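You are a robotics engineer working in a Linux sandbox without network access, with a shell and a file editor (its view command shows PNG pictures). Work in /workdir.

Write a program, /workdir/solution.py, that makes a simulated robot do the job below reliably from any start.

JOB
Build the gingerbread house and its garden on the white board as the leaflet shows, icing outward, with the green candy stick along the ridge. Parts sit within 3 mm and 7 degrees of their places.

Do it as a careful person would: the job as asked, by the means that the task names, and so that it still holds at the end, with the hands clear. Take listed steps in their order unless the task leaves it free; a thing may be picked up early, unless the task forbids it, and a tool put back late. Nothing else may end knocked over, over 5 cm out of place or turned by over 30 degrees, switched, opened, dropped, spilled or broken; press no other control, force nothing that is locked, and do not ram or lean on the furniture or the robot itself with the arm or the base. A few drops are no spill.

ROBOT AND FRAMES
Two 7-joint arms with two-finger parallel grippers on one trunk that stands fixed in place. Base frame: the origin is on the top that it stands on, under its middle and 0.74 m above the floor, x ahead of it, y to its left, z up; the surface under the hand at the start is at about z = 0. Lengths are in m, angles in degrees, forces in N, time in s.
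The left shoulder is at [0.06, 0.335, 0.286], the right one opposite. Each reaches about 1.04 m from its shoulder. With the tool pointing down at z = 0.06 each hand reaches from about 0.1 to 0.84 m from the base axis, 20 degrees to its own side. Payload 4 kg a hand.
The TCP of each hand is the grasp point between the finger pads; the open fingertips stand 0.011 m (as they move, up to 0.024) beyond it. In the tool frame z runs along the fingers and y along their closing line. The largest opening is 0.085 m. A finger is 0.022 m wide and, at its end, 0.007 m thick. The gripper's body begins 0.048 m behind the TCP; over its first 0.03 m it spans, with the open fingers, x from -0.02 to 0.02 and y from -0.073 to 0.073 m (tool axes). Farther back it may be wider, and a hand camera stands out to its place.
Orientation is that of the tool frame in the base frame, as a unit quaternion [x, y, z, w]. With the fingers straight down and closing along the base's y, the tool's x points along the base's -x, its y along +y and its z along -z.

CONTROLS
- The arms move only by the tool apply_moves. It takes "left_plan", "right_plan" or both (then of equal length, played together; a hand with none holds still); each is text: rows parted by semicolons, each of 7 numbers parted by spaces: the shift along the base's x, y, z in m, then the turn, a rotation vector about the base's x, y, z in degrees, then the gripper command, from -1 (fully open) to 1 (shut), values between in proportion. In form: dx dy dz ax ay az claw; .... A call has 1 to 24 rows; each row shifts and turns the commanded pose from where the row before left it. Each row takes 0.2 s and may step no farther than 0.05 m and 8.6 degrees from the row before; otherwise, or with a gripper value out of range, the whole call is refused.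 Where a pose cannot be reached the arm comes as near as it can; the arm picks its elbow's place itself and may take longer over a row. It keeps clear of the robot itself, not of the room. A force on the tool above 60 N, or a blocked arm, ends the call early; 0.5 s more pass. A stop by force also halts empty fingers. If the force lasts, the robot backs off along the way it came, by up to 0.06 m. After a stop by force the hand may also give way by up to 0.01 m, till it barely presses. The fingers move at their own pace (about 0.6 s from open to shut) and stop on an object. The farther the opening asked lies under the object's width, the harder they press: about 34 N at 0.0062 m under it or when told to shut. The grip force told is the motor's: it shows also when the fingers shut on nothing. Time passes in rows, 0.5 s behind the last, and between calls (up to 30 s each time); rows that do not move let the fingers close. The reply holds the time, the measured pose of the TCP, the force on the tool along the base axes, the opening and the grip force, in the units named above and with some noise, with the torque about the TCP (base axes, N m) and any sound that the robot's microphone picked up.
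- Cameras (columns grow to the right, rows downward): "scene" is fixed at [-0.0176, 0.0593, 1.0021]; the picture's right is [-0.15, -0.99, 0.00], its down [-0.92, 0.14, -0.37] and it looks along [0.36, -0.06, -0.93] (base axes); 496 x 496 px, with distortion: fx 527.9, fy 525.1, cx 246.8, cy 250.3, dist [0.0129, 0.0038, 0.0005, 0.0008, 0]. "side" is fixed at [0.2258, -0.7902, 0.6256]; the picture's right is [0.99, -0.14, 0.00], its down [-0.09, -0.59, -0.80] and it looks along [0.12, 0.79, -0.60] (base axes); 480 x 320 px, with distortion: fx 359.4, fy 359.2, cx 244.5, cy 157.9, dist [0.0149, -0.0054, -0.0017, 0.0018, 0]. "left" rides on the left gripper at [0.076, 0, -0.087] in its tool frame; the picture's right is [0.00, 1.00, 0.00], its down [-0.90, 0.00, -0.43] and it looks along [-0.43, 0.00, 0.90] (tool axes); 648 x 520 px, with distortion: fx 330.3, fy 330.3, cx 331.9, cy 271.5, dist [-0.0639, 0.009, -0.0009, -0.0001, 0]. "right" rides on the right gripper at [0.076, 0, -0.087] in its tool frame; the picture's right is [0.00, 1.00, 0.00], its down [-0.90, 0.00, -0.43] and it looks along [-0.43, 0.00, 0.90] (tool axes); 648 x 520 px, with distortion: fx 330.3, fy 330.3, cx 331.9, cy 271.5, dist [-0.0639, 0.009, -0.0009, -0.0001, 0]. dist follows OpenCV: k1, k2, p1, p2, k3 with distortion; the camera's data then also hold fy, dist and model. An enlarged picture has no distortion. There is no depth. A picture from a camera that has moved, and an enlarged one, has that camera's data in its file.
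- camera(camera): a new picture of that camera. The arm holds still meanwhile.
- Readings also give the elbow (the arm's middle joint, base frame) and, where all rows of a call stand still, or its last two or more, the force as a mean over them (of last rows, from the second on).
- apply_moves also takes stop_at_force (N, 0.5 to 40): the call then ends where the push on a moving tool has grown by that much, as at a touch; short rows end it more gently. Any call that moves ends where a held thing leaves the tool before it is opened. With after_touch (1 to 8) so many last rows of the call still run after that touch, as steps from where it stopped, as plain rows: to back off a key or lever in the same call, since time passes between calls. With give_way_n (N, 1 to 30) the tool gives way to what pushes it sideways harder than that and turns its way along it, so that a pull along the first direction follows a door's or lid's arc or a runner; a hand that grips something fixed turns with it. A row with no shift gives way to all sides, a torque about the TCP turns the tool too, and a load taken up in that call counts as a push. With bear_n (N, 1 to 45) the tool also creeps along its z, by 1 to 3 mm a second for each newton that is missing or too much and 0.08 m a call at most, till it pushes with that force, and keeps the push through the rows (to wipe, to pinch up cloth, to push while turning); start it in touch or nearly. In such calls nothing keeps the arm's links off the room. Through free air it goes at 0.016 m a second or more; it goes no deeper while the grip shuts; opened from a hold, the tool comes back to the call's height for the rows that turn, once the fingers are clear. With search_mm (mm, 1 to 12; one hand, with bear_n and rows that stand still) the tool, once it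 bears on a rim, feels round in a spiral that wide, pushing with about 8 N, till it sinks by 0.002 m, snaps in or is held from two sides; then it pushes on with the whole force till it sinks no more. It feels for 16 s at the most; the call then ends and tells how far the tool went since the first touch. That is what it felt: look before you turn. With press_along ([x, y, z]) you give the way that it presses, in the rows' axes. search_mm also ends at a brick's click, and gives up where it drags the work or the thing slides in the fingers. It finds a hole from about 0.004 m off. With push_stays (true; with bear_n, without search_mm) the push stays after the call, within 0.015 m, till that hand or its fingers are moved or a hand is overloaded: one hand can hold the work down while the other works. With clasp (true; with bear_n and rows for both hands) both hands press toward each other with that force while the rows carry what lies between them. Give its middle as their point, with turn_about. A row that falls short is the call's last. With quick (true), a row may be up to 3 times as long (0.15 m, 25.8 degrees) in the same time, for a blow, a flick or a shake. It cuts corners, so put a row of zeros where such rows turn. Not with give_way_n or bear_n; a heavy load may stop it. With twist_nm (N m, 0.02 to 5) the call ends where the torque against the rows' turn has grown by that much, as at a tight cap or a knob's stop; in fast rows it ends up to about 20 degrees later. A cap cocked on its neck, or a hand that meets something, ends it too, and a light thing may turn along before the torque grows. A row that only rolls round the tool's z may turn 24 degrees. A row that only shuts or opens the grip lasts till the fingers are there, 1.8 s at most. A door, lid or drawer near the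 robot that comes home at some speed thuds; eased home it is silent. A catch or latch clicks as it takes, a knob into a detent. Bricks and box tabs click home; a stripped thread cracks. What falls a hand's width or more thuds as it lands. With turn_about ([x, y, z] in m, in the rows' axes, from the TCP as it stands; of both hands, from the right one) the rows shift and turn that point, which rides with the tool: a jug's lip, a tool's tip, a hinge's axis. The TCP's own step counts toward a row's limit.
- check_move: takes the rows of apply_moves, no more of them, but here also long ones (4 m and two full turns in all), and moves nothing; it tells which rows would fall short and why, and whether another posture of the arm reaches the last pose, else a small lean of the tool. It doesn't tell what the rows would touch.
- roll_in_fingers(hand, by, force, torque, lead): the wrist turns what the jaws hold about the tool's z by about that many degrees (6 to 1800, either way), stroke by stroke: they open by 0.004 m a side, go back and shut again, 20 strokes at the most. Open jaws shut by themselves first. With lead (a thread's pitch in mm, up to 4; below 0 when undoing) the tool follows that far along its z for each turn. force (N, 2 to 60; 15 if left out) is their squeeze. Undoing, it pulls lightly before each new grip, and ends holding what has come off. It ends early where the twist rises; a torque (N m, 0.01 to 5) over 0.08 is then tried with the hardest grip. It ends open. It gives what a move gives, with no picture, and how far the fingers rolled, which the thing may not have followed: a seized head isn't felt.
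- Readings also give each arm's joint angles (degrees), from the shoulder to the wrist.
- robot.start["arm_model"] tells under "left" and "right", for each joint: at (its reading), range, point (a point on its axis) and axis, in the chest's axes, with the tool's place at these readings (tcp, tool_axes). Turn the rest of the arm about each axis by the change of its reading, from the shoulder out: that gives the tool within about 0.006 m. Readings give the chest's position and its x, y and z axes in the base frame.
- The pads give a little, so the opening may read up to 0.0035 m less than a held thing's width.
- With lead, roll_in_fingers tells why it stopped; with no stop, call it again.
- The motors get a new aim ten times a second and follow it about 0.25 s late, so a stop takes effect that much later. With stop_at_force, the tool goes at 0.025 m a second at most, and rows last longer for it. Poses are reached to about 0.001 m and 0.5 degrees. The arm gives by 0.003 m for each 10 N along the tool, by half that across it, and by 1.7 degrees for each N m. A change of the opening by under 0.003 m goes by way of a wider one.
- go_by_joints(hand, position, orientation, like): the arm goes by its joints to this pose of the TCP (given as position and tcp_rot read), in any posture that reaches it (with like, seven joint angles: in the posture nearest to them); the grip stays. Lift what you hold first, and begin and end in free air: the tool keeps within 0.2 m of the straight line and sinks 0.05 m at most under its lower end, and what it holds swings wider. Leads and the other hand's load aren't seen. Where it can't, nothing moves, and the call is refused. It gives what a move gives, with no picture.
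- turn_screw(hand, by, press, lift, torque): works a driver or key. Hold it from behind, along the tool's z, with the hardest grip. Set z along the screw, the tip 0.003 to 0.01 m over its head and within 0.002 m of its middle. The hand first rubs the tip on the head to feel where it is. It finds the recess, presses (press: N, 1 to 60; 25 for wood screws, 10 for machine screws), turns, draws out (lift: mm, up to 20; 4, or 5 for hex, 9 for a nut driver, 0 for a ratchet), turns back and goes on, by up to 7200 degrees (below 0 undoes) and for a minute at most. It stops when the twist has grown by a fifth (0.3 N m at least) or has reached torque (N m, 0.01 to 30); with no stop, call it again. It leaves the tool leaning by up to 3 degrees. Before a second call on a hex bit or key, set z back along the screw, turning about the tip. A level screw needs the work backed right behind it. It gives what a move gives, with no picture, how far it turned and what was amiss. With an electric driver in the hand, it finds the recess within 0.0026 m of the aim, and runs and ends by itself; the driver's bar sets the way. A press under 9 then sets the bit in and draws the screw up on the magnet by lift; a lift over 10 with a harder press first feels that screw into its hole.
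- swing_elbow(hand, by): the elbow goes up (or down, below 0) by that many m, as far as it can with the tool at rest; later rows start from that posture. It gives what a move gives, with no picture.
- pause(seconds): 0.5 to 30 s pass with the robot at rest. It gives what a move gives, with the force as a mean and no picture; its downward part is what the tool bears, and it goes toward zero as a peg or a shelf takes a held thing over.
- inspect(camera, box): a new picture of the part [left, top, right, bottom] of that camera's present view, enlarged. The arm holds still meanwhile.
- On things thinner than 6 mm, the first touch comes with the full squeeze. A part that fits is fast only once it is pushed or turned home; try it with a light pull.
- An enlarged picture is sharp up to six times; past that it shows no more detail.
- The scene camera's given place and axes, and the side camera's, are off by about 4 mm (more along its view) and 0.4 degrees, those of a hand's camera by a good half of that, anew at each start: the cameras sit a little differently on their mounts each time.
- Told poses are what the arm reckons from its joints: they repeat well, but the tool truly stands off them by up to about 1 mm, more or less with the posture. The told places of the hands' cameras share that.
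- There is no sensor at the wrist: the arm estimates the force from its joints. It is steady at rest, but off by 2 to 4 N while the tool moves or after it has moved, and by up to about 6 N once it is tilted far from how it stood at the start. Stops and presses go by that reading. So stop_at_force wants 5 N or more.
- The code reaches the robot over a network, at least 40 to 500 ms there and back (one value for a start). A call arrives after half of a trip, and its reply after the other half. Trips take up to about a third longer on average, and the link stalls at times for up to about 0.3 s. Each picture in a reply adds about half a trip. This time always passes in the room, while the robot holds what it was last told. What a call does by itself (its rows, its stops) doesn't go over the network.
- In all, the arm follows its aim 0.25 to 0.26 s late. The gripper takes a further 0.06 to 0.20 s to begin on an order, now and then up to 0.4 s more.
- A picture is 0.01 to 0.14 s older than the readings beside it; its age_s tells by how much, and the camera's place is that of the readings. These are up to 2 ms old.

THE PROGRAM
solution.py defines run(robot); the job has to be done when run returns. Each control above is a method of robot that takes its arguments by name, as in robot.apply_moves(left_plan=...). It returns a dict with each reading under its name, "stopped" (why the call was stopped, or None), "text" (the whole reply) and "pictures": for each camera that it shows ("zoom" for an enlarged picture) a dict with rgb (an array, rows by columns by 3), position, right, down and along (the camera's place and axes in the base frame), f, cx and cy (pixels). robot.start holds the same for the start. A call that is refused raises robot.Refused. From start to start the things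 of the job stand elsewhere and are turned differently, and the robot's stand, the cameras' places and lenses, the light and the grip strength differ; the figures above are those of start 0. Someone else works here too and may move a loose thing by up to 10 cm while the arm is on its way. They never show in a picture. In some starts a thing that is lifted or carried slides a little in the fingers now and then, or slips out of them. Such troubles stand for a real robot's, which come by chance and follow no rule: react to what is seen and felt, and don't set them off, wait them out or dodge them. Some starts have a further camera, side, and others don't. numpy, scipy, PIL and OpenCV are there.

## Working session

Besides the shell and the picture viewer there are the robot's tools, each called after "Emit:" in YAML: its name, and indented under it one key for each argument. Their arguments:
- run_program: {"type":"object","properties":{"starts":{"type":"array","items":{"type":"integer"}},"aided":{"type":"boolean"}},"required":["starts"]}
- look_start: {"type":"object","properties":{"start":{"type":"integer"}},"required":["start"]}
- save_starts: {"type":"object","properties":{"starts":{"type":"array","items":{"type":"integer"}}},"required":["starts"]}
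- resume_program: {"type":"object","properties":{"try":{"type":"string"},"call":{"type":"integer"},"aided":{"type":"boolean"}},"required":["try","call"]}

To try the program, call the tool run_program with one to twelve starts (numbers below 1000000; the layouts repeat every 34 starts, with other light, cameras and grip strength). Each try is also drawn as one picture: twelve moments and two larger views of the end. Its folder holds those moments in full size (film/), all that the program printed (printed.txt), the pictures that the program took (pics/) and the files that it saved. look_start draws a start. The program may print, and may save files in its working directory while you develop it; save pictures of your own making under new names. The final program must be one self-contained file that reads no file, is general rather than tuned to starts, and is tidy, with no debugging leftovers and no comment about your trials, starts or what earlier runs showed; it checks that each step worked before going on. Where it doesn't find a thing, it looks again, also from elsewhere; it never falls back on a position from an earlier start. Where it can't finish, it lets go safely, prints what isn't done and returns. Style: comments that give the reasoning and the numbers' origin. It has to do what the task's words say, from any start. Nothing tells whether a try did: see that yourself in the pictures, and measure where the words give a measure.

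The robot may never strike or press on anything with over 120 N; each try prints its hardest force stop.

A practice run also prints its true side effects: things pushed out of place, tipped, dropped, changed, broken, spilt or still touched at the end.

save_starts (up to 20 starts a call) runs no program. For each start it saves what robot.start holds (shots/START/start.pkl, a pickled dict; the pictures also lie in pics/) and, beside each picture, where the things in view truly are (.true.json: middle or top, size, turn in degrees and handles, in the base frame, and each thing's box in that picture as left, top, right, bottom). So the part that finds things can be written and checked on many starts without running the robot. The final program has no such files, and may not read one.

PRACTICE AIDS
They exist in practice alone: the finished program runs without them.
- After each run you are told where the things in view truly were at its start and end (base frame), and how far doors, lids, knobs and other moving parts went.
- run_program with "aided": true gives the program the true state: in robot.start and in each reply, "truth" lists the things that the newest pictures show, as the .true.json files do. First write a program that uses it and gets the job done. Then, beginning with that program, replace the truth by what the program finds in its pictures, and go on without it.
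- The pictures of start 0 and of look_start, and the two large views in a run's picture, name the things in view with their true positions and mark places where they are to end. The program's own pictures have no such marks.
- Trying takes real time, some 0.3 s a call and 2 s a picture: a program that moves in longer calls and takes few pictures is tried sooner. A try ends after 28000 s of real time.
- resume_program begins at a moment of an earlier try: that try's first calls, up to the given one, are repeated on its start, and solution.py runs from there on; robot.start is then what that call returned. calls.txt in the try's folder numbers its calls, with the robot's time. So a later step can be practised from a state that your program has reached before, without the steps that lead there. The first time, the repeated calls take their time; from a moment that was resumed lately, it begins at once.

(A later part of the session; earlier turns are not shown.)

```bash
cd /workdir && cat src/e_room.py src/f_search.py src/g_kit.py
```

```text
# ---------------------------------------------------------------- the room, and keeping clear of it

class Solids:
    """Boxes, each given as pose, half sizes and a radius by which it is grown on all sides."""

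    def __init__(self, boxes):
        self.T, self.half, self.radius = (np.array(column, float) for column in zip(*boxes))

    def gaps(self, frames, fixed, cap=30.0):
        """The least distance to the fixed solids, for each set of poses that these solids may take."""
        frames = frames.reshape(-1, 4, 4)
        own = np.arange(len(frames)) % len(self.T)
        bounds = (np.linalg.norm(self.half, axis=1) + self.radius)[own] + cap
        # Only pairs count in which the ball around one box comes near the other box.
        centres = np.linalg.inv(fixed.T)[:, :3].astype(np.float32) @ frames[:, :, 3].T.astype(np.float32)
        outside = np.maximum(np.abs(centres) - fixed.half[..., None].astype(np.float32), 0)
        j, i = np.nonzero(np.sqrt((outside * outside).sum(1)) < fixed.radius[:, None] + bounds)
        R, t = fixed.T[j, :3, :3].transpose(0, 2, 1) @ frames[i, :3, :3], centres[j, :, i]
        a, b = fixed.half[j], self.half[own[i]]

        # Two boxes are at least as far apart as their shadows on any axis. The best axis is a face's
        # normal, the cross of two edges, or the line between the nearest corners.
        near = t
        for _ in range(3):
            inner = np.clip(((np.clip(near, -a, a) - t)[:, None] @ R)[:, 0], -b, b)
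            near = t + (R @ inner[..., None])[..., 0]
        mine, theirs = R.transpose(0, 2, 1), np.broadcast_to(np.eye(3), R.shape)
        crosses = np.cross(theirs[:, :, None], mine[:, None]).reshape(-1, 9, 3)
        axes = unit(np.concatenate([theirs, mine, crosses, (near - np.clip(near, -a, a))[:, None]], 1) + 1e-9)
        between = np.abs(axes @ t[..., None]) - np.abs(axes) @ a[..., None] - np.abs(axes @ R) @ b[..., None]
        least = np.full(len(frames) // len(self.T), cap)
        np.minimum.at(least, i // len(self.T), between.max((1, 2)) - fixed.radius[j] - self.radius[own[i]])
        return least

    def crossed(self, starts, ends):
        """Whether each of these straight lines passes through one of the solids."""
        a, b = (np.einsum("nji,nmj->nmi", self.T[:, :3, :3], p - self.T[:, None, :3, 3]) for p in (starts, ends))
        half = (self.half + self.radius[:, None])[:, None]
        parts = (np.stack([-half, half]) - a) / (b - a + 1e-9)
        return (parts.min(0).max(2).clip(0) < parts.max(0).min(2).clip(None, 1)).any(0)


def span(low, high, radius=0.0, T=np.eye(4)):
    return T @ shift(*np.add(low, high) / 2), np.subtract(high, low) / 2, radius


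def gripper_boxes(width):
    """The gripper in its tool frame, as measured in pictures; the margins grow towards the wrist."""
    inner, tip = width / 2, finger_tip(width)
    boxes = [span((-20, -38, -80), (20, 38, -47), 2),        # palm
             span((-20, -25, -125), (20, 25, -100), 22),     # body
             span((-60, -20, -122), (-30, 20, -78), 4),      # plug
             span((57, -22, -120), (99, 22, -75), 5),        # camera
             span((-20, -25, -165), (60, 25, -140), 25),     # wrist flange
             span((0, 0, -310), (0, 0, -170), 56)]           # wrist
    for side in (np.eye(4), turn(z=180)):
        boxes += [span((-11, inner, tip - 37.5), (11, inner + 7, tip - 3), 0, side),
                  span((-8.5, inner, tip - 3), (8.5, inner + 7, tip), 0, side),
                  span((-7.5, inner + 6.5, tip - 45), (7.5, inner + 13, tip - 6.5), 0.3, side),
                  span((-7.5, inner + 6.5, tip - 56), (7.5, inner + 31, tip - 39), 1, side),
                  span((-7.5, 30, -90), (7.5, 66, np.interp(width, (0, 85), (-55, -78))), 2, side)]
        for frame, length, half in finger_links(width):
            boxes.append(span((-half, -6, -6), (half, 6, length + 6), 1, side @ frame))
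    return boxes


def gripper_shape(width):
    """A gripper as the other hand's camera sees it; it only hides things."""
    shape = Shape()
    for T, half, radius in gripper_boxes(width):
        shape.block(-half - radius, half + radius, "dark", T)
    return shape.finish()


class Thing:
    """A shape whose pose is given on its base: a rack, the board, a hand, or none for the table."""

    def __init__(self, kind, local, base=None, seat=None):
        self.kind, self.shape, self.local, self.base = kind, SHAPES[kind], local, base
        self.seat, self.done, self.lost = seat, False, False
        self.slid = False  # it has moved in the fingers, and has to be measured anew
        self.false_alarms = 0  # how often in a row that measurement found it unmoved
        self.thickness = 2 * PLATE

    @property
    def T(self):
        return self.local if self.base is None else self.base.T @ self.local

    def put(self, T, base=None):
        self.local, self.base = T if base is None else inv(base.T) @ T, base

    def flatten(self, thickness):
        """A plate that got the full squeeze stays thinner."""
        if thickness < self.thickness - 0.2:
            self.thickness, self.shape = thickness, SHAPES[self.kind].thinned(thickness / (2 * PLATE))

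    def lose(self):
        """Its pose now only tells where it was last."""
        self.put(self.T)
        self.seat, self.done, self.lost, self.slid = None, False, True, False

    def boxes(self, T=None):
        # Only the scene camera measures the leaflet, so it gets a wide margin.
        T = self.T if T is None else T
        return [(T @ frame, half, 12 * (self.kind == "leaflet")) for frame, half in self.shape.boxes]


TABLE = span((-2000, -2000, -100), (2000, 2000, 0))
# The camera post between the arms: its foot, its bracket, and its pole that leans back by 8 degrees.
POST = [span((-20, -20, 0), (20, 20, 15), 40), span((-70, -27, 0), (73, 27, 105), 3),
        span((0, 0, 110), (0, 0, 750), 28, shift(-15) @ turn(y=-8))]
# ---------------------------------------------------------------- finding things without knowing where they are

class Search:
    """Sorts a picture's pixels by colour, and tries poses of a thing against that."""

    def __init__(self, view, hiding):
        """hiding: spheres (centre, radius) that stand for the robot; nothing is known of what they cover."""
        self.view = view
        logs = np.log(cv2.GaussianBlur(view.rgb, (0, 0), 0.7) + 8)
        # Warm or cool light shifts red against blue, but leaves the table greener than their mean.
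        cloth = (logs @ (-0.5, 1, -0.5) > 0.08) & (logs[..., 0] - logs[..., 1] < 0.1)
        # Colours count relative to the table, which takes exposure and colour cast out.
        logs -= np.median(logs[cloth], 0) if cloth.sum() > 500 else np.log(vec(*COLOURS["table"][0]) + 8)
        red, yellow, light = logs[..., 0] - logs[..., 1], logs[..., 1] - logs[..., 2], logs.mean(2)
        classes = {"table": (red < 0.08) & (np.abs(yellow) < 0.12) & (view.rgb.max(2) <= 250),
                   "white": ((red > 0.07) | (view.rgb.max(2) > 250)) & (red < 0.3) & (yellow < 0.03) & (light > 0.2),
                   "brown": (red > 0.27) & (yellow > 0.06) & (yellow < 0.6),
                   "ginger": (red > 0.46) & (yellow > 0.06) & (yellow < 0.6),
                   "yellow": (red < 0.5) & (red > 0.12) & (yellow > 0.6)}
        # Print, icing and slots leave gaps in a thing's colour; close those of up to 20 mm.
        gap = cv2.getStructuringElement(cv2.MORPH_ELLIPSE, (int(10 * view.f / view.T[2, 3]) * 2 + 1,) * 2)
        for name in ("white", "brown", "ginger"):
            closed = cv2.morphologyEx(classes[name].astype(np.uint8), cv2.MORPH_CLOSE, gap) > 0
            classes[name] = closed & ~classes["table"]
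        classes["white or brown"] = classes["white"] | classes["brown"]
        known = np.ones(light.shape, np.uint8)
        known[[0, -1]] = known[:, [0, -1]] = 0
        for centre, radius in hiding:
            seen = apply(inv(view.T), centre)
            if seen[2] > radius:
                cv2.circle(known, view.pixels(seen).astype(int), int(view.f * radius / seen[2]), 0, -1)
        self.maps = {name: (2 * mask.astype(np.float32) - 1) * known for name, mask in classes.items()}

    def cover(self, things):
        """These things are found, so no other can be where they show."""
        shown = render(self.view, [(t.shape, inv(self.view.T) @ t.T) for t in things])[1] >= 0
        for values in self.maps.values():
            values[shown] = -1

    def at(self, name, points):
        """1 where the points have this colour, -1 where they have another, 0 where they aren't seen."""
        pixels = np.clip(np.round(self.view.project(points)), 0, self.view.size - 1).astype(int)
        return self.maps[name][pixels[..., 1], pixels[..., 0]]

    def scores(self, probes, places):
        """How well each place (x, y, yaw) fits the probes: sets of points with a colour and a weight."""
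        c, s = np.cos(np.radians(places[:, 2:])), np.sin(np.radians(places[:, 2:]))
        total = 0
        for (x, y, z), name, weight in ((points.T, name, weight) for points, name, weight in probes):
            points = np.stack([places[:, :1] + c * x - s * y, places[:, 1:2] + s * x + c * y, z + 0 * c], -1)
            # Points outside the thing can only count against it; else a half hidden thing slides into view.
            total = total + weight * self.at(name, points).clip(-(weight > 0), 1).mean(1)
        return total

    def best(self, probes, pitch, count, allowed=None):
        """The best few places on the table, each well apart from the better ones or turned from them."""
        points, name, _ = probes[0]
        spots = grid(np.arange(-200, 1100, pitch), np.arange(-900, 900, pitch), [0])
        spots = spots[self.at(name, spots + (0, 0, points[:, 2].mean())) >= 0]
        places = (spots[:, None] + grid([0], [0], np.arange(0, 360, 10))).reshape(-1, 3)
        places = places if allowed is None else places[allowed(places)]
        if not len(places):
            return []
        scores = np.concatenate([self.scores(probes, p) for p in np.array_split(places, len(places) // 3000 + 1)])
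        found = []
        while len(found) < count and len(places):
            place = places[scores.argmax()]
            far = ((np.linalg.norm(places[:, :2] - place[:2], axis=1) > 3 * pitch)
                   | (np.cos(np.radians(places[:, 2] - place[2])) < 0.7))
            places, scores = places[far], scores[far]
            for size in (0.4, 0.15):
                tries = place + size * grid(*[range(-2, 3)] * 3) * (pitch, pitch, 10)
                values = self.scores(probes, tries)
                place = tries[values >= values.max() - 0.01].mean(0)
            found.append((values.max(), place))
        return found

    def blobs(self, name):
        """Middles and areas (pixels) of the patches of a colour, the largest first."""
        _, _, stats, middles = cv2.connectedComponentsWithStats((self.maps[name] > 0).astype(np.uint8))
        return sorted(zip(middles[1:], stats[1:, cv2.CC_STAT_AREA]), key=lambda blob: -blob[1])


def grid(*values):
    return np.array(list(itertools.product(*values)), float)


def rectangle_probes(half_x, half_y, T, table_z):
    """Points all over a rectangle, and points just outside it at table_z."""
    inner = grid(np.linspace(5 - half_x, half_x - 5, 7), np.linspace(5 - half_y, half_y - 5, 7), [0])
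    ring = grid(np.linspace(-1, 1, 9), np.linspace(-1, 1, 9), [0])
    ring = ring[np.abs(ring).max(1) == 1] * (half_x + 12, half_y + 12, 0) + (0, 0, table_z)
    return apply(T, inner), apply(T, ring)


def probes_for(thing, parts):
    """What a thing looks like to the search, with the parts that stand on it."""
    if thing.kind == "leaflet":
        inner, ring = rectangle_probes(210, 148.5, turn(x=60) @ shift(y=148.5), 0)
        return [(inner, "white", 1.0), (ring, "white", -0.7)]
    top = shift(z=REST_HEIGHT[thing.kind])
    inner, ring = rectangle_probes(*thing.shape.corners.max(0)[:2], top, -10)
    colour = "brown" if thing.kind != "board" else "white or brown" if parts else "white"
    probes = [(inner, colour, 1.0), (ring, colour, -0.7)]
    plates = [apply(top @ p.local, p.shape.middle + 0.8 * (p.shape.corners[::7] - p.shape.middle))
              for p in parts if p.kind in ("wall", "door gable", "window gable", "roof", "door", "fence")]
    return probes + [(np.concatenate(plates), "ginger", 0.6)] if plates else probes
# ---------------------------------------------------------------- where the parts go, and how they can be held

class Seat:
    """A place for a part on a base (None: the table): its poses there (more than one if it is symmetric),
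    for how many mm it is guided on its way in, and that way. releases tell how far off its place it may
    be let go, to settle by its own weight; the first is the best."""

    def __init__(self, name, kind, poses, depth, way=(0, 0, -1), releases=(np.eye(4),), base="board"):
        self.name, self.kind, self.poses, self.depth = name, kind, poses, depth
        self.way, self.releases, self.base = vec(*way), releases, base


def spun(T, count):
    return [T @ turn(z=360 * k / count) for k in range(count)]


HOUSE = shift(-25, 25)  # the middle of the house on the board
HOLE_DEPTH = 15
HOVER = 22  # a part is lined up this far before the point where its seat begins to guide it


def roof_seat(name, yaw):
    # The lugs are centred 54 mm down the slope, and the holes 36.7 mm over the roof's lower edge.
    slope = HOUSE @ turn(z=yaw) @ SLOPE
    lying = pose(vec((0, 0, -1), (1, 0, 0), (0, -1, 0)), (54 + 36.7, 0, PLATE))
    # Once the other roof is on, the lower finger has to stay above that one. The roof is then let go resting on
    # the gables' eaves, 79.2 mm down the slope, with its upper edge raised and the lugs half way in its holes.
    raised = slope @ shift(79.2 - 0.6) @ turn(y=12.5) @ shift(-79.2) @ inv(slope)
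    return Seat(name, "roof", [slope @ lying], 10, -slope[:3, 2], (np.eye(4), raised))


# The stick lies in the groove between the roofs' upper edges, where there is no room for the fingers.
RIDGE = [HOUSE @ flat(0, 0, yaw, 111.5) @ turn(y=-90) @ shift(z=-65) for yaw in (90, -90)]

# The leaflet's steps in their order, in the board's frame; the front of the house looks along -y.
STEPS = [
    [Seat("left wall", "wall", [flat(-65, 25, -90)], 10), Seat("right wall", "wall", [flat(15, 25, 90)], 10)],
    [Seat("window gable", "window gable", [flat(-25, 70, 180)], 59),
     Seat("door gable", "door gable", [flat(-25, -20, 0)], 59)],
    [Seat("door", "door", [flat(-25, -30, 0)], 10)],
    [Seat("tabbed tree half", "tabbed tree", spun(shift(85, 35), 2), 10)],
    [Seat("pointed tree half", "pointed tree", spun(flat(85, 35, 90), 2), 62)],
    [roof_seat("left roof", 180), roof_seat("right roof", 0)],
    [Seat("candy stick", "stick", RIDGE, 2, releases=[shift(z=4.5)])],
    [Seat("left fence", "fence", spun(shift(-79, -82), 2), 10),
     Seat("right fence", "fence", spun(shift(29, -82), 2), 10)],
    [Seat("left cane", "cane", [flat(-55, -58, 180, -HOLE_DEPTH)], HOLE_DEPTH),
     Seat("right cane", "cane", [flat(5, -58, 0, -HOLE_DEPTH)], HOLE_DEPTH),
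     Seat("lollipop", "lollipop", spun(shift(95, -60, -HOLE_DEPTH), 12), HOLE_DEPTH)],
]

ROUND = ("stick", "lollipop")  # their turn about their own axis means nothing
# How the candy lies on a level surface; the lollipop rests on its head and the end of its stick.
LYING = {"stick": [shift(65, 0, 5.5) @ turn(y=-90)], "lollipop": [shift(40, 0, 2.5) @ turn(y=-81)],
         "cane": [shift(50, 0, 4) @ turn(y=-90) @ turn(z=roll) for roll in (90, -90)]}


def rack_seat(rack, kind, T):
    return Seat(f"its place in the {rack}", kind, [T], 18 if kind in LYING else 11, base=rack)


def openings_for(kind):
    """The slots and holes in which a part of this kind can stand."""
    corners, seats = SHAPES[kind].corners, []
    bottom = corners[:, 2].min()
    foot = np.abs(corners[corners[:, 2] < bottom + 5, 0]).max()
    for base in SLOTS:
        if kind in LYING:
            depth = HOLE_DEPTH if base == "board" else 18
            seats += [Seat(f"a hole of the {base}", kind, spun(shift(x, y, -depth), 8), depth, base=base)
                      for x, y, radius in HOLES[base] if 0 < radius - foot < 1]
        else:
            seats += [Seat(f"a slot of the {base}", kind, spun(flat(x, y, yaw, 0 if bottom < -5 else -11), 2), 11, base=base)
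                      for x, y, yaw, half in SLOTS[base] if half > foot]
    return seats


class Grasp:
    """The tool's pose in a part's frame, the part's width there, and how much less it is liked than the best."""

    def __init__(self, T, width, cost):
        self.T, self.width, self.cost = T, width, cost

    def opening(self, picking):
        return min(self.width + (11 if picking else 6), 85)


def grasps(middle, closing, angle, width, cost, beyond=10):
    """Fingers closing along the part's x or y, leaning by angle from its z, with their tips this far
    beyond middle. The camera can be on either side."""
    lean = turn(y=angle) if closing == "y" else turn(x=angle) @ turn(z=90)
    T = shift(*middle) @ lean @ DOWN @ shift(z=beyond - finger_tip(width))
    return [Grasp(T @ turn(z=yaw), width, cost) for yaw in (0, 180)]


def fan(middle, closing, angles, width, cost=0.0, beyond=10):
    """Upright is best: the arm reaches that most easily, and the pads then square the part's weight."""
    return [g for a in angles for g in grasps(middle, closing, a, width, cost + abs(a) / 50, beyond)]


def kit_grasps():
    leans, thick = (0, 15, -15, 30, -30, 45, -45, 60, -60), 2 * PLATE
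    gables = fan((0, 0, 85), "y", leans, thick)
    for side in (1, -1):
        gables += fan((15 * side, 0, 72), "y", (30 * side, 45 * side, 60 * side), thick, 0.2)
    # No finger fits between the door and its gable, so the door goes in held by its two side edges.
    doors = fan((0, 0, 33), "y", leans, thick) + fan((0, 0, 22), "x", (0, -15, -30, -45), 32, 0.5, 4)
    for angle, z in ((15, 7), (17, 7), (22, 8), (30, 10)):
        # The pads' nearest corners end 2.2 mm before the gable, which hides the door from a camera on its side.
        before, over = grasps((0, 4.5 - 11 * np.cos(np.radians(angle)), z), "x", angle, 32, angle / 50, 0)
        over.cost += 0.4
        doors += [before, over]
    # The fingers must not reach the roofs beside the stick: their lowest corner is 5 mm under its axis.
    sticks = []
    for angle in (35, 45, 55, 70, 90):
        c, s = np.cos(np.radians(angle)), np.sin(np.radians(angle))
        sticks += grasps((0, 0, 78), "y", angle, 11, abs(angle - 50) / 40, (5 - 11 * c) / s)
    # The pads square a lollipop's stick, while its head can pivot between them. They stay 1 mm from the head,
    # and 1.5 mm over the table that it lies on.
    lollipops = []
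    for angle, twist in itertools.product((30, 45, 60, 75, 90, 105, 120, 135), (0, 35, -35)):
        lollipops += [Grasp(shift(z=67) @ turn(x=twist) @ g.T, 26, 1.5 + abs(twist) / 70)
                      for g in grasps((0, 0, 0), "y", angle, 26, 0, 5)]
    for angle, z, beyond in ((45, 31, 1), (52, 35, 2), (60, 38, 3), (68, 40, 4.5), (80, 41, 6), (120, 35, 6), (150, 20, 6)):
        lollipops += grasps((0, 0, z), "y", angle, 5, abs(angle - 60) / 30, beyond)
    # The roof leaves no room for a finger behind a cane, so it goes in held across its hook.
    canes = fan((10, 0, 70), "y", leans, 8)
    for beyond, cost in ((15, 0.3), (8, 0.6)):
        canes += fan((11, 0, 64), "x", (15, -15, 30, -30, 45, -45), 30.4, cost, beyond)
    for side in (1, -1):
        canes += grasps((11, -6 * side, 64), "x", 4 * side, 30.4, 1.0, 10)
        # These leave 1.2 mm between the fingers and a table that the cane lies on.
        canes += [g for angle, beyond in ((45, -4.8), (60, -1.7), (90, 2.8))
                  for g in grasps((11, 0, 63), "x", angle * side, 30.4, 1.8, beyond)]
    return {
        # Off its middle, a wall leaves room for the knuckles beside the peak of the gable behind it.
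        "wall": [g for x in (0, 26, -26) for g in fan((x, 0, 49), "y", leans, thick, abs(x) / 80)],
        "door gable": gables, "window gable": gables, "door": doors,
        "roof": fan((0, 0, 76), "y", leans + (24, -24), thick),
        "stick": sticks, "lollipop": lollipops,
        # Off its middle, a fence leaves room for the fingers' links beside the roof.
        "fence": ([g for x, z in ((0, 22), (14, 26), (-14, 26)) for g in fan((x, 0, z), "y", leans, thick, abs(x) / 40)]
                  + fan((0, 0, 22), "x", (0, 20, -20, 35, -35), 56, 1.0, 8)),
        "tabbed tree": fan((0, 0, 48), "y", leans, thick),
        # The fingers come down onto the other half, which is 62 mm high.
        "pointed tree": (fan((0, 0, 64), "y", (0,), thick, 0, 0) + fan((0, 0, 65.5), "y", (15, -15), thick, 0.2, 0)
                         + fan((0, 0, 67.5), "y", (30, -30), thick, 0.4, 0)),
        "cane": canes,
    }


GRASPS = kit_grasps()
```

```bash
cd /workdir && cat src/h_plan.py
```

```text
# ---------------------------------------------------------------- planning

HAND_CAMERA = shift(75.7, 0, -86.7) @ turn(z=90) @ turn(x=-25.5)  # its told place in the tool frame
HANDS_APART = 12
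BACK = 60  # the fingers come in, and leave, straight along their own axis over this distance


class Arm:
    """What is known of one arm: its model, its last readings and what it holds."""

    def __init__(self, name, start):
        chest = pose(np.array(start["chest axes"]).T, 1000 * np.array(start["chest position"]))
        self.name, self.chain, self.load = name, Chain(start["arm_model"][name], chest), None
        self.mount_error, self.bias, self.pictures = np.eye(4), np.zeros(3), 0
        self.claw, self.held_width, self.held_grip = -1.0, 0.0, 0.0
        self.read(start)
        x, y, z = self.chain.shoulder
        self.column = [span((x, y, 0), (x, y, z), 50), span((x, y, z), (x, y, z), 68)]
        # Parked, the hand hangs on the far side of its shoulder, above everything on the table.
        out = flat(x, y, 100 * np.sign(y)) @ shift(280, 0, 450)
        postures, _ = self.chain.postures(np.array([out @ turn(z=a) @ DOWN for a in range(0, 360, 10)]), (0,))
        self.parked = postures[np.abs(postures[:, [0, 2, 4, 6]]).sum(1).argmin()]

    def read(self, reply):
        def value(key):
            return np.array(reply[f"{self.name}_{key}"], float)
        self.T = pose(Rotation.from_quat(value("tcp_rot")).as_matrix(), 1000 * value("position") + self.bias)
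        self.q, self.width, self.force = value("joint angles"), 1000 * float(value("gripper_width")), value("ft_force")
        self.grip = float(value("grasp_force"))

    def follow(self, camera):
        """The told TCP and the told camera can disagree by 2 mm. All is measured by the camera, so that counts."""
        tool, self.pictures = camera @ inv(HAND_CAMERA), self.pictures + 1
        self.bias += (tool - self.T)[:3, 3] / min(self.pictures, 4)
        self.T = tool

    def body(self, q, width, load=None):
        """The solids of the gripper, its load and the two long links, and their poses in each posture."""
        T, points, axes = self.chain.forward(q)
        hand = gripper_boxes(width) + (load.boxes(load.local) if load else [])
        links = [span((0, -20, -self.chain.upper + 170), (0, 20, 0), 60), span((0, -12, 0), (0, 12, self.chain.fore), 55)]
        solids = Solids(hand + links)
        elbows = np.tile(np.eye(4), (len(T), 2, 1, 1))
        along = unit(np.diff(points[:, [1, 3, 5]], axis=1))
        hinge = np.broadcast_to(axes[:, 3:4], along.shape)
        elbows[..., :3, :] = np.stack([np.cross(hinge, along), hinge, along, np.broadcast_to(points[:, 3:4], along.shape)], 3)
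        return solids, np.concatenate([T[:, None] @ solids.T[:-2], elbows @ solids.T[-2:]], 1)

    def boxes(self, q, margin=20):
        """The arm as the other one has to see it; the robot itself keeps some 20 mm between the two."""
        solids, frames = self.body(q, self.width, self.load)
        return list(zip(frames[0], solids.half, solids.radius + margin))

    def spheres(self):
        """Balls along the arm, to tell where it hides the table from a camera."""
        points = self.chain.forward(self.q)[1][0]
        joints = [points[1] * (1, 1, 0), points[1], points[3], points[5], apply(self.T, vec(0, 0, -40))]
        return [(centre, 62) for a, b in zip(joints, joints[1:]) for centre in np.linspace(a, b, 14)]

    def gaps(self, q, fixed, width, load=None):
        solids, frames = self.body(q, width, load)
        return solids.gaps(frames, fixed)

    def easiest(self, tools, count):
        """Up to count postures for each of the tool poses, with the number of the pose that each reaches."""
        q, index = self.chain.postures(tools)
        order = np.lexsort((self.strain(q), index))
        order = order[np.arange(len(order)) - np.searchsorted(index[order], index[order]) < count]
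        q, fine = self.chain.refine(q[order], tools[index[order]])
        fine &= self.chain.slack(q) > 5
        return q[fine], index[order][fine]

    def strain(self, q):
        """A cost for postures near a joint's limit, with the wrist straight or behind the post, or the elbow low."""
        _, points, _ = self.chain.forward(q)
        hinge = unit(np.cross(points[:, 3] - points[:, 1], points[:, 5] - points[:, 1]))
        twisted = (np.abs(q[:, [0, 2, 4]]).max(1) - 110).clip(0) / 30 + (60 - points[:, 5, 0]).clip(0) / 100
        return ((20 - self.chain.slack(q)).clip(0) ** 2 / 100 + (25 - np.abs(q[:, 5])).clip(0) / 12
                + hinge[:, 2] ** 2 + twisted)


def travel(a, b):
    """A cost for going from posture a to posture b."""
    return (np.abs(a - b) * (1, 1, 1, 1, 1, 1, 0.5)).max(-1) / 250


class Stop:
    """One arm at one pose T of a part, with its postures before and after. There it takes the part,
    offers it to the other arm, or leaves it at a seat: in the pose place on the seat's base, by this release."""

    def __init__(self, task, arm, grasp, T, cost, before, after, seat=None):
        self.task, self.arm, self.grasp, self.T, self.seat = task, arm, grasp, T, seat
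        self.place = self.release = None
        self.cost, self.before, self.after = cost, before, after


def joined(picks, plans):
    """Puts each pick before the best of the plans that begin with the same arm and grasp.

    A plan is a cost and a list of stops. The result is sorted, the cheapest first.
    """
    groups, found = {}, []
    for cost, stops in plans:
        groups.setdefault((stops[0].arm, stops[0].grasp), []).append((cost, stops[0].before, stops))
    groups = {key: [np.array(column) for column in list(zip(*group))[:2]] + [group] for key, group in groups.items()}
    for pick in picks:
        if (pick.arm, pick.grasp) in groups:
            costs, befores, group = groups[pick.arm, pick.grasp]
            costs = costs + travel(pick.after, befores) + pick.cost + pick.grasp.cost + travel(pick.arm.q, pick.before)
            found.append((costs.min(), [pick] + group[costs.argmin()][2]))
    return sorted(found, key=lambda plan: plan[0])


class Room:
    """The two arms, the things on the table and the parts of the kit."""

    def __init__(self, start):
        self.arms = [Arm(name, start) for name in HANDS]
        self.things, self.parts = {}, []
        # What the hands' cameras see of the robot behind the things.
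        self.backdrop = Shape().tube([(-15, 0), (-110, 680)], 25, "room")
        for arm in self.arms:
            self.backdrop.tube([(0, 0), (0, 330)], 48, "room", shift(*arm.chain.shoulder[:2]))
        self.backdrop.finish()
        # Until the things on the table are found, they could be anywhere; the leaflet is the highest.
        self.unknown = [span((-200, -900, 0), (1100, 900, 270))]
        self.setbacks = []  # tool poses at which an arm has failed; they are liked less from then on

    def other(self, arm):
        return self.arms[arm is self.arms[0]]

    def on(self, base):
        return [part for part in self.parts if part.base is base]

    def known(self):
        return list(self.things.values()) + [part for part in self.parts if not part.lost]

    def furniture(self, *without):
        things = [t for t in self.known() if t not in without and t.base not in self.arms]
        robot = POST + self.arms[0].column + self.arms[1].column
        return [TABLE] + robot + self.unknown + [box for thing in things for box in thing.boxes()]

    def frame(self, seat):
        return self.things[seat.base].T if seat.base else np.eye(4)

    def way_out(self, seat):
        """The straight step that frees a part from this seat, or from wherever it lies."""
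        return -(seat.depth + HOVER) * self.frame(seat)[:3, :3] @ seat.way if seat else vec(0, 0, HOVER + 5)

    def stops(self, task, part, poses, choices, seat):
        """All ways to take a part from these poses, or to leave it there, with one of these grasps."""
        fixed, found = Solids(self.furniture(part)), []
        outs = [shift(*d) for d in np.linspace(0, self.way_out(seat), 4)]
        backs = [shift(z=-d) for d in (0, 6, 15, 30, BACK)]
        pairs = list(itertools.product(choices, poses))
        tools = np.array([T @ grasp.T for grasp, T in pairs])
        gaps = np.empty(len(pairs))
        for width in {grasp.width for grasp in choices}:
            these = np.flatnonzero([grasp.width == width for grasp, _ in pairs])
            opening = pairs[these[0]][0].opening(task == "take")
            # The open fingers end where the shut ones will, and come back as they shut.
            sweeps = ((width, outs @ tools[these, None]), (opening, tools[these, None] @ backs))
            each = [(Solids(gripper_boxes(w)), T.reshape(-1, 1, 4, 4)) for w, T in sweeps]
            gaps[these] = np.hstack([s.gaps(T @ s.T, fixed, 6.0).reshape(len(these), -1) for s, T in each]).min(1)
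        free = np.flatnonzero(gaps > 0.5)
        for arm in self.arms if len(free) else ():
            q, index = arm.easiest(tools[free], 3)
            index = free[index]
            (out, fine_out), (back, fine_back) = (arm.chain.refine(q, T, 5) for T in
                                                  (outs[-1] @ tools[index], tools[index] @ backs[-1]))
            ends = (back, q, out)
            costs = np.max([arm.strain(e) for e in ends], 0) + (4 - gaps[index]).clip(0) ** 2 / 8
            fine = fine_out & fine_back & (np.min([arm.chain.slack(e) for e in ends], 0) > 5) & (costs < 5)
            # The gripper was tried above; here it is the links' turn, and the other arm's.
            others = Solids(self.other(arm).boxes(self.other(arm).parked))
            for e in ends:
                if fine.any():
                    solids, frames = arm.body(e[fine], 20)
                    links = Solids(list(zip(solids.T, solids.half, solids.radius))[-2:])
                    fine[fine] = np.minimum(links.gaps(frames[:, -2:], fixed), solids.gaps(frames, others)) > 0
            for T in (T for who, T in self.setbacks if who is arm):
                costs += 2 * (np.abs((tools[index] - T)[:, :3] * (100, 100, 100, 1)).max((1, 2)) < 15)
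            before, after = (back, out) if task == "take" else (out, back)
            found += [Stop(task, arm, *pairs[index[k]], costs[k], before[k], after[k], seat) for k in np.flatnonzero(fine)]
        return found

    def picks(self, part, T, choices, seat):
        poses = [T]
        if part.kind in ROUND:
            poses = spun(T, 12) if abs(T[2, 2]) > 0.7 else [level(T) @ turn(z=roll) for roll in (0, 20, -20)]
        return self.stops("take", part, poses, choices, seat)

    def placings(self, part, seat, poses, choices):
        """Plans that consist of leaving the held part at the seat."""
        found = []
        for k, release in enumerate(seat.releases):
            over = self.frame(seat) @ release
            for stop in self.stops("leave", part, [over @ T for T in poses], choices, seat):
                stop.release, stop.place = release, inv(over) @ stop.T
                found.append((stop.cost + k, [stop]))
        return found

    def free_spots(self, part):
        """A spot of the table before each arm that is well clear of everything."""
        spots = np.array([shift(x, y, 0) for x, y, _ in grid(range(150, 520, 40), range(-520, 521, 40), [0])])
        room = Solids([span((0, 0, 0), (0, 0, 100))]).gaps(spots @ shift(z=50), Solids(self.furniture(part)[1:]), 150.0)
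        return [spots[np.argmax(room - np.linalg.norm(spots[:, :2, 3] - (300, y), axis=1) / 4)] for y in (200, -200)]

    def spare_seats(self, part):
        """Where a part can wait to be taken anew: in a free opening or, if it is candy, on the table."""
        seats = openings_for(part.kind)
        for spot in self.free_spots(part) if part.kind in LYING else ():
            poses = [T @ lying for T in spun(spot, 8) for lying in LYING[part.kind]]
            seats.append(Seat("the table", part.kind, poses, 0, releases=[shift(z=2)], base=None))
        own = Solids(part.boxes(np.eye(4)))
        for seat in seats:
            others = Solids(self.furniture(part, self.things.get(seat.base))[1:])
            seat.poses = [T for T in seat.poses if own.gaps(self.frame(seat) @ T @ own.T, others)[0] > 8]
        return [seat for seat in seats if seat.poses]

    def regrasps(self, part, plans, choices):
        """Plans that leave the held part at a spare seat, from where one of the given plans takes it on."""
        found, needed = [], list({stops[0].grasp: None for _, stops in plans})
        for seat in self.spare_seats(part) if plans else ():
            for T in seat.poses[:1] if part.kind in ROUND and seat.base else seat.poses:
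                for rest, stops in joined(self.picks(part, self.frame(seat) @ T, needed, seat), plans)[:1]:
                    poses = seat.poses if part.kind in ROUND and seat.base else [T]
                    rest += 3 if seat.base == "board" else 1
                    found += [(cost + rest, first + stops) for cost, first in self.placings(part, seat, poses, choices)]
        return found

    def handovers(self, part, giver, grasp, plans):
        """Plans in which the other hand takes the part out of this one, in free air before the robot."""
        taker, found = self.other(giver), []
        plans = [plan for plan in plans if plan[1][0].arm is taker]
        best = {}
        for cost, stops in plans:
            best[stops[0].grasp] = min(best.get(stops[0].grasp, np.inf), cost + stops[0].grasp.cost)
        giving = Solids([(grasp.T @ T, half, radius) for T, half, radius in gripper_boxes(grasp.opening(False))])
        fixed = Solids(self.furniture(part))
        for second in sorted(best, key=best.get):
            taking = Solids(gripper_boxes(second.opening(True)))
            ways = np.array([second.T @ shift(z=-d) for d in (0, 20, BACK)])
            if taking.gaps(ways[:, None] @ taking.T, giving).min() < HANDS_APART:
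                continue
            # Each wrist is on its own arm's side; the pair can still turn about the line between the two.
            across = unit(second.T[:3, 2] - grasp.T[:3, 2]) * np.sign(giver.chain.shoulder[1])
            ahead = unit(np.cross(across, vec(0.3, 0.5, 0.8)))
            pair = inv(pose(np.c_[ahead, across, np.cross(ahead, across)], part.shape.middle))
            poses = np.array([flat(x, 0, yaw, 320) @ turn(y=pitch) @ pair
                              for x, yaw, pitch in grid((300, 400), (0, 30, -30), range(0, 360, 30))])
            (gives, i), (takes, j) = giver.easiest(poses @ grasp.T, 1), taker.easiest(poses @ second.T, 1)
            both, i, j = np.intersect1d(i, j, return_indices=True)
            gives, takes, poses = gives[i], takes[j], poses[both]
            backs, fine = taker.chain.refine(takes, poses @ ways[-1], 5)
            costs = giver.strain(gives) + np.maximum(taker.strain(takes), taker.strain(backs)) + 1
            for k in np.argsort(costs)[:6]:
                solids, frames = giver.body(gives[k], grasp.width)
                obstacles = Solids(self.furniture(part) + list(zip(frames[0], solids.half, solids.radius)))
                if (fine[k] and solids.gaps(frames, fixed)[0] > 25
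                        and taker.gaps(np.array([takes[k], backs[k]]), obstacles, second.width).min() > HANDS_APART):
                    offer = Stop("offer", giver, grasp, poses[k], 0, gives[k], gives[k])
                    take = Stop("take", taker, second, poses[k], costs[k], backs[k], takes[k])
                    found += [(cost, [offer] + stops) for cost, stops in joined([take], plans)]
                    break
            if len(found) == 3:
                break
        return found

    def plans(self, part, seat):
        """Ever longer plans that bring the part to the seat, as lists with the cheapest first."""
        choices = GRASPS[part.kind]
        if part.base in self.arms:
            arm, held = part.base, Grasp(inv(part.local), part.base.held_width, 0)
            starts, first = [Stop("hold", arm, held, part.T, 0, arm.q, arm.q)], [held]
        else:
            starts = self.picks(part, part.T, choices, part.seat)
            first = list({stop.grasp: None for stop in starts})
        if not starts:
            return
        yield joined(starts, self.placings(part, seat, seat.poses, first))
        ends = self.placings(part, seat, seat.poses, choices)
        yield joined(starts, self.regrasps(part, ends, first))
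        ends += self.regrasps(part, ends, choices)
        best = {(s.arm, s.grasp): None for s in sorted(starts, key=lambda s: s.cost + s.grasp.cost)}
        yield joined(starts, [plan for arm, grasp in list(best)[:6] for plan in self.handovers(part, arm, grasp, ends)])
        yield joined(starts, self.regrasps(part, ends, first))

    def passable(self, part, stops):
        """Whether there are free ways from each stop to the next."""
        postures, offer = {arm: arm.q for arm in self.arms}, None
        for stop in stops:
            arm, other = stop.arm, self.other(stop.arm)
            boxes = self.furniture(part) + other.boxes(offer.after if offer else other.parked)
            try:
                if stop.task == "take":
                    self.route(arm, postures[arm], stop.before, stop.grasp.opening(True), None, boxes + part.boxes(stop.T))
                elif stop.task != "hold":
                    self.route(arm, postures[arm], stop.before, stop.grasp.width, Thing(part.kind, inv(stop.grasp.T)), boxes)
            except Failed:
                return False
            postures, offer = {arm: stop.after, other: other.parked}, stop if stop.task == "offer" else None
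        return True

    def choose(self, parts, seat):
        """The best plan for filling the seat with one of these parts: its cost, the part and the stops.

        A longer plan is only looked for while the shorter ones are awkward.
        """
        options, searches = [], [(part, self.plans(part, seat)) for part in parts]
        for limit in (4, 7, 10, np.inf):
            options += [(cost, part, stops) for part, search in searches for cost, stops in next(search, [])[:5]]
            options.sort(key=lambda option: option[0])
            while options and options[0][0] < limit:
                if self.passable(*options[0][1:]):
                    return options[0]
                options.pop(0)
        raise NoWay("no arm can take it to its place")

    def order(self, seats):
        """The seats of one step, each with the parts to choose from.

        Of two like parts, the first one can be in the way of the second, so all four ways are tried.
        """
        pairs = [(seat, [part for part in self.parts if part.kind == seat.kind]) for seat in seats]
        if len(pairs[0][1]) != 2 or any(part.done or part.lost for part in pairs[0][1]) or len(seats) < 2:
            return pairs
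        options = []
        for two_seats, parts in itertools.product(*(itertools.permutations(two) for two in (seats[:2], pairs[0][1]))):
            before = parts[0].local, parts[0].base
            try:
                cost = self.choose(parts[:1], two_seats[0])[0]
                parts[0].local, parts[0].base = two_seats[0].poses[0], self.things["board"]
                options.append((cost + self.choose(parts[1:], two_seats[1])[0], two_seats, parts))
            except Failed:
                pass
            parts[0].local, parts[0].base = before
        if options:
            _, two_seats, parts = min(options, key=lambda option: option[0])
            pairs[:2] = (two_seats[0], parts[:1]), (two_seats[1], parts)
        return pairs

    def route(self, arm, start, goal, width, load, boxes):
        """Postures to pass, in straight lines of the joints, on a way from start to goal between the boxes."""
        fixed, ends = Solids(boxes), np.array([start, goal])
        tools = arm.chain.forward(ends)[0]
        end_gaps = arm.gaps(ends, fixed, width, load)

        def free(a, b):
            q = np.linspace(a, b, int(np.abs(a - b).max() / 1.5) + 3)
            # 20 mm of room on the way; less close to an end that has less itself.
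            distances = np.linalg.norm(arm.chain.forward(q)[0][:, None, :3, 3] - tools[:, :3, 3], axis=2)
            needed = np.minimum((end_gaps - 1 + 0.1 * distances).min(1), 20)
            return (arm.gaps(q, fixed, width, load) >= needed).all()

        lifts = [shift(z=z) @ shift(*(-back * T[:3, 2])) @ T for T in tools
                 for z, back in ((50, 0), (110, 0), (180, 0), (0, 60), (80, 60))]
        q, good = arm.chain.refine(np.repeat(ends, 5, 0), np.array(lifts), 8)
        nodes, random = np.vstack([ends, q[good & (arm.chain.slack(q) > 3)]]), np.random.default_rng(0)
        blocked, passed = set(), set()
        for spread in (0, 20, 40, 60, 90):
            if spread:
                more = ends[0] + random.random((60, 1)) * (ends[1] - ends[0]) + random.normal(0, spread, (60, 7)) * 0.6
                more = more[(arm.chain.slack(more) > 5) & (arm.chain.forward(more)[0][:, 2, 3] < 550)]
                nodes = np.vstack([nodes, more[arm.gaps(more, fixed, width, load) > 20]]) if len(more) else nodes
            lengths = np.abs(nodes[:, None] - nodes).max(2) + np.linalg.norm(nodes[:, None] - nodes, axis=2) + 10
            for edge in blocked:
                lengths[edge] = lengths[edge[::-1]] = 0
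            for _ in range(150):
                before = dijkstra(lengths, indices=1, return_predecessors=True)[1]
                if before[0] < 0:
                    break
                path = [0]
                while path[-1] != 1:
                    path.append(before[path[-1]])
                for edge in zip(path, path[1:]):
                    if edge not in passed and not free(*nodes[list(edge)]):
                        blocked.add(edge)
                        lengths[edge] = lengths[edge[::-1]] = 0
                        break
                    passed.add(edge)
                else:
                    return nodes[path]
        raise NoWay(f"no free way for the {arm.name} arm")

    def viewpoints(self, arm, points, distance, tilts, liking=None, without=()):
        """Postures from which the hand's camera sees the points past its fingers, with their costs, the best first.

        liking rates the directions of sight from 0 to 1.
        """
        target, other = points.mean(0), self.other(arm)
        back = shift(*-(HAND_CAMERA[:3, 3] + distance * unit(vec(-0.25, 0, 1))))
        tools = np.array([flat(*target[:2], yaw, target[2]) @ turn(y=tilt) @ DOWN @ back
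                          for yaw in range(0, 360, 20) for tilt in tilts])
        eyes, posture = (tools @ HAND_CAMERA)[:, :3, 3], other.q if other.load else other.parked
        # The lines of sight end a little short, so that a thing doesn't hide its own points.
        starts, ends = np.repeat(eyes, len(points), 0), np.tile(points, (len(eyes), 1))
        solids = Solids(self.furniture(*without) + other.boxes(posture, 0))
        hidden = solids.crossed(starts, ends + (300 if self.unknown else 12) * unit(starts - ends))
        merits = (1 - hidden.reshape(len(eyes), -1).mean(1)) * (liking(unit(target - eyes)) if liking else 1)
        q, index = arm.easiest(tools, 2)
        if not len(q):
            return []
        fine = arm.gaps(q, Solids(self.furniture() + other.boxes(posture)), 60, arm.load) > 25
        costs = arm.strain(q) + travel(arm.q, q) + 6 * (1 - merits[index])
        return [(costs[k], q[k]) for k in np.argsort(costs) if fine[k]]

    def showings(self, arm, camera):
        """Postures in which a fixed camera sees the arm's load and the back of one finger, the best first."""
        eye, tools, other = camera.T[:3, 3], [], self.other(arm)
        for point in grid((250, 350, 450), range(-200, 301, 100), (330, 420)):
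            x, y, z = unit(eye - point)
            yaw, rise = np.degrees((np.arctan2(y, x), np.arcsin(z)))
            tools += [flat(*point[:2], yaw + swing - 90, point[2]) @ turn(x=rise - 28) @ turn(y=lean) @ DOWN @ turn(z=flip)
                      for swing, lean, flip in grid((0, 25, -25), (0, 25, -25), (0, 180))]
        points = np.vstack([apply(arm.load.local, arm.load.shape.corners[::9]), (0, 0, finger_tip(arm.width))])
        tools = np.array([T for T in tools if camera.inside(camera.project(apply(T, points)), 20).all()])
        q, index = arm.easiest(tools, 1)
        fine = arm.gaps(q, Solids(self.furniture() + other.boxes(other.parked)), arm.width, arm.load) > 25
        q, index = q[fine], index[fine]
        solids, frames = arm.body(q, arm.width)
        costs, things = arm.strain(q) + travel(arm.q, q), Solids(self.furniture()[1:])
        for k, T in enumerate(tools[index]):
            # Nothing should hide the load, and the plain table should be behind it.
            body, shown = Solids([box for box in zip(frames[k], solids.half, solids.radius) if box[2] > 1]), apply(T, points)
            costs[k] += 8 * body.crossed(np.tile(eye, (len(points), 1)), shown).mean()
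            costs[k] += 3 * things.crossed(shown, camera.on_level(camera.project(shown), 0)).mean()
        return q[np.argsort(costs)]


def level(T):
    """The same lying round part, rolled about its axis so that its x points upward."""
    y = unit(np.cross(T[:3, 2], (0, 0, 1)))
    return pose(np.c_[np.cross(y, T[:3, 2]), y, T[:3, 2]], T[:3, 3])
```

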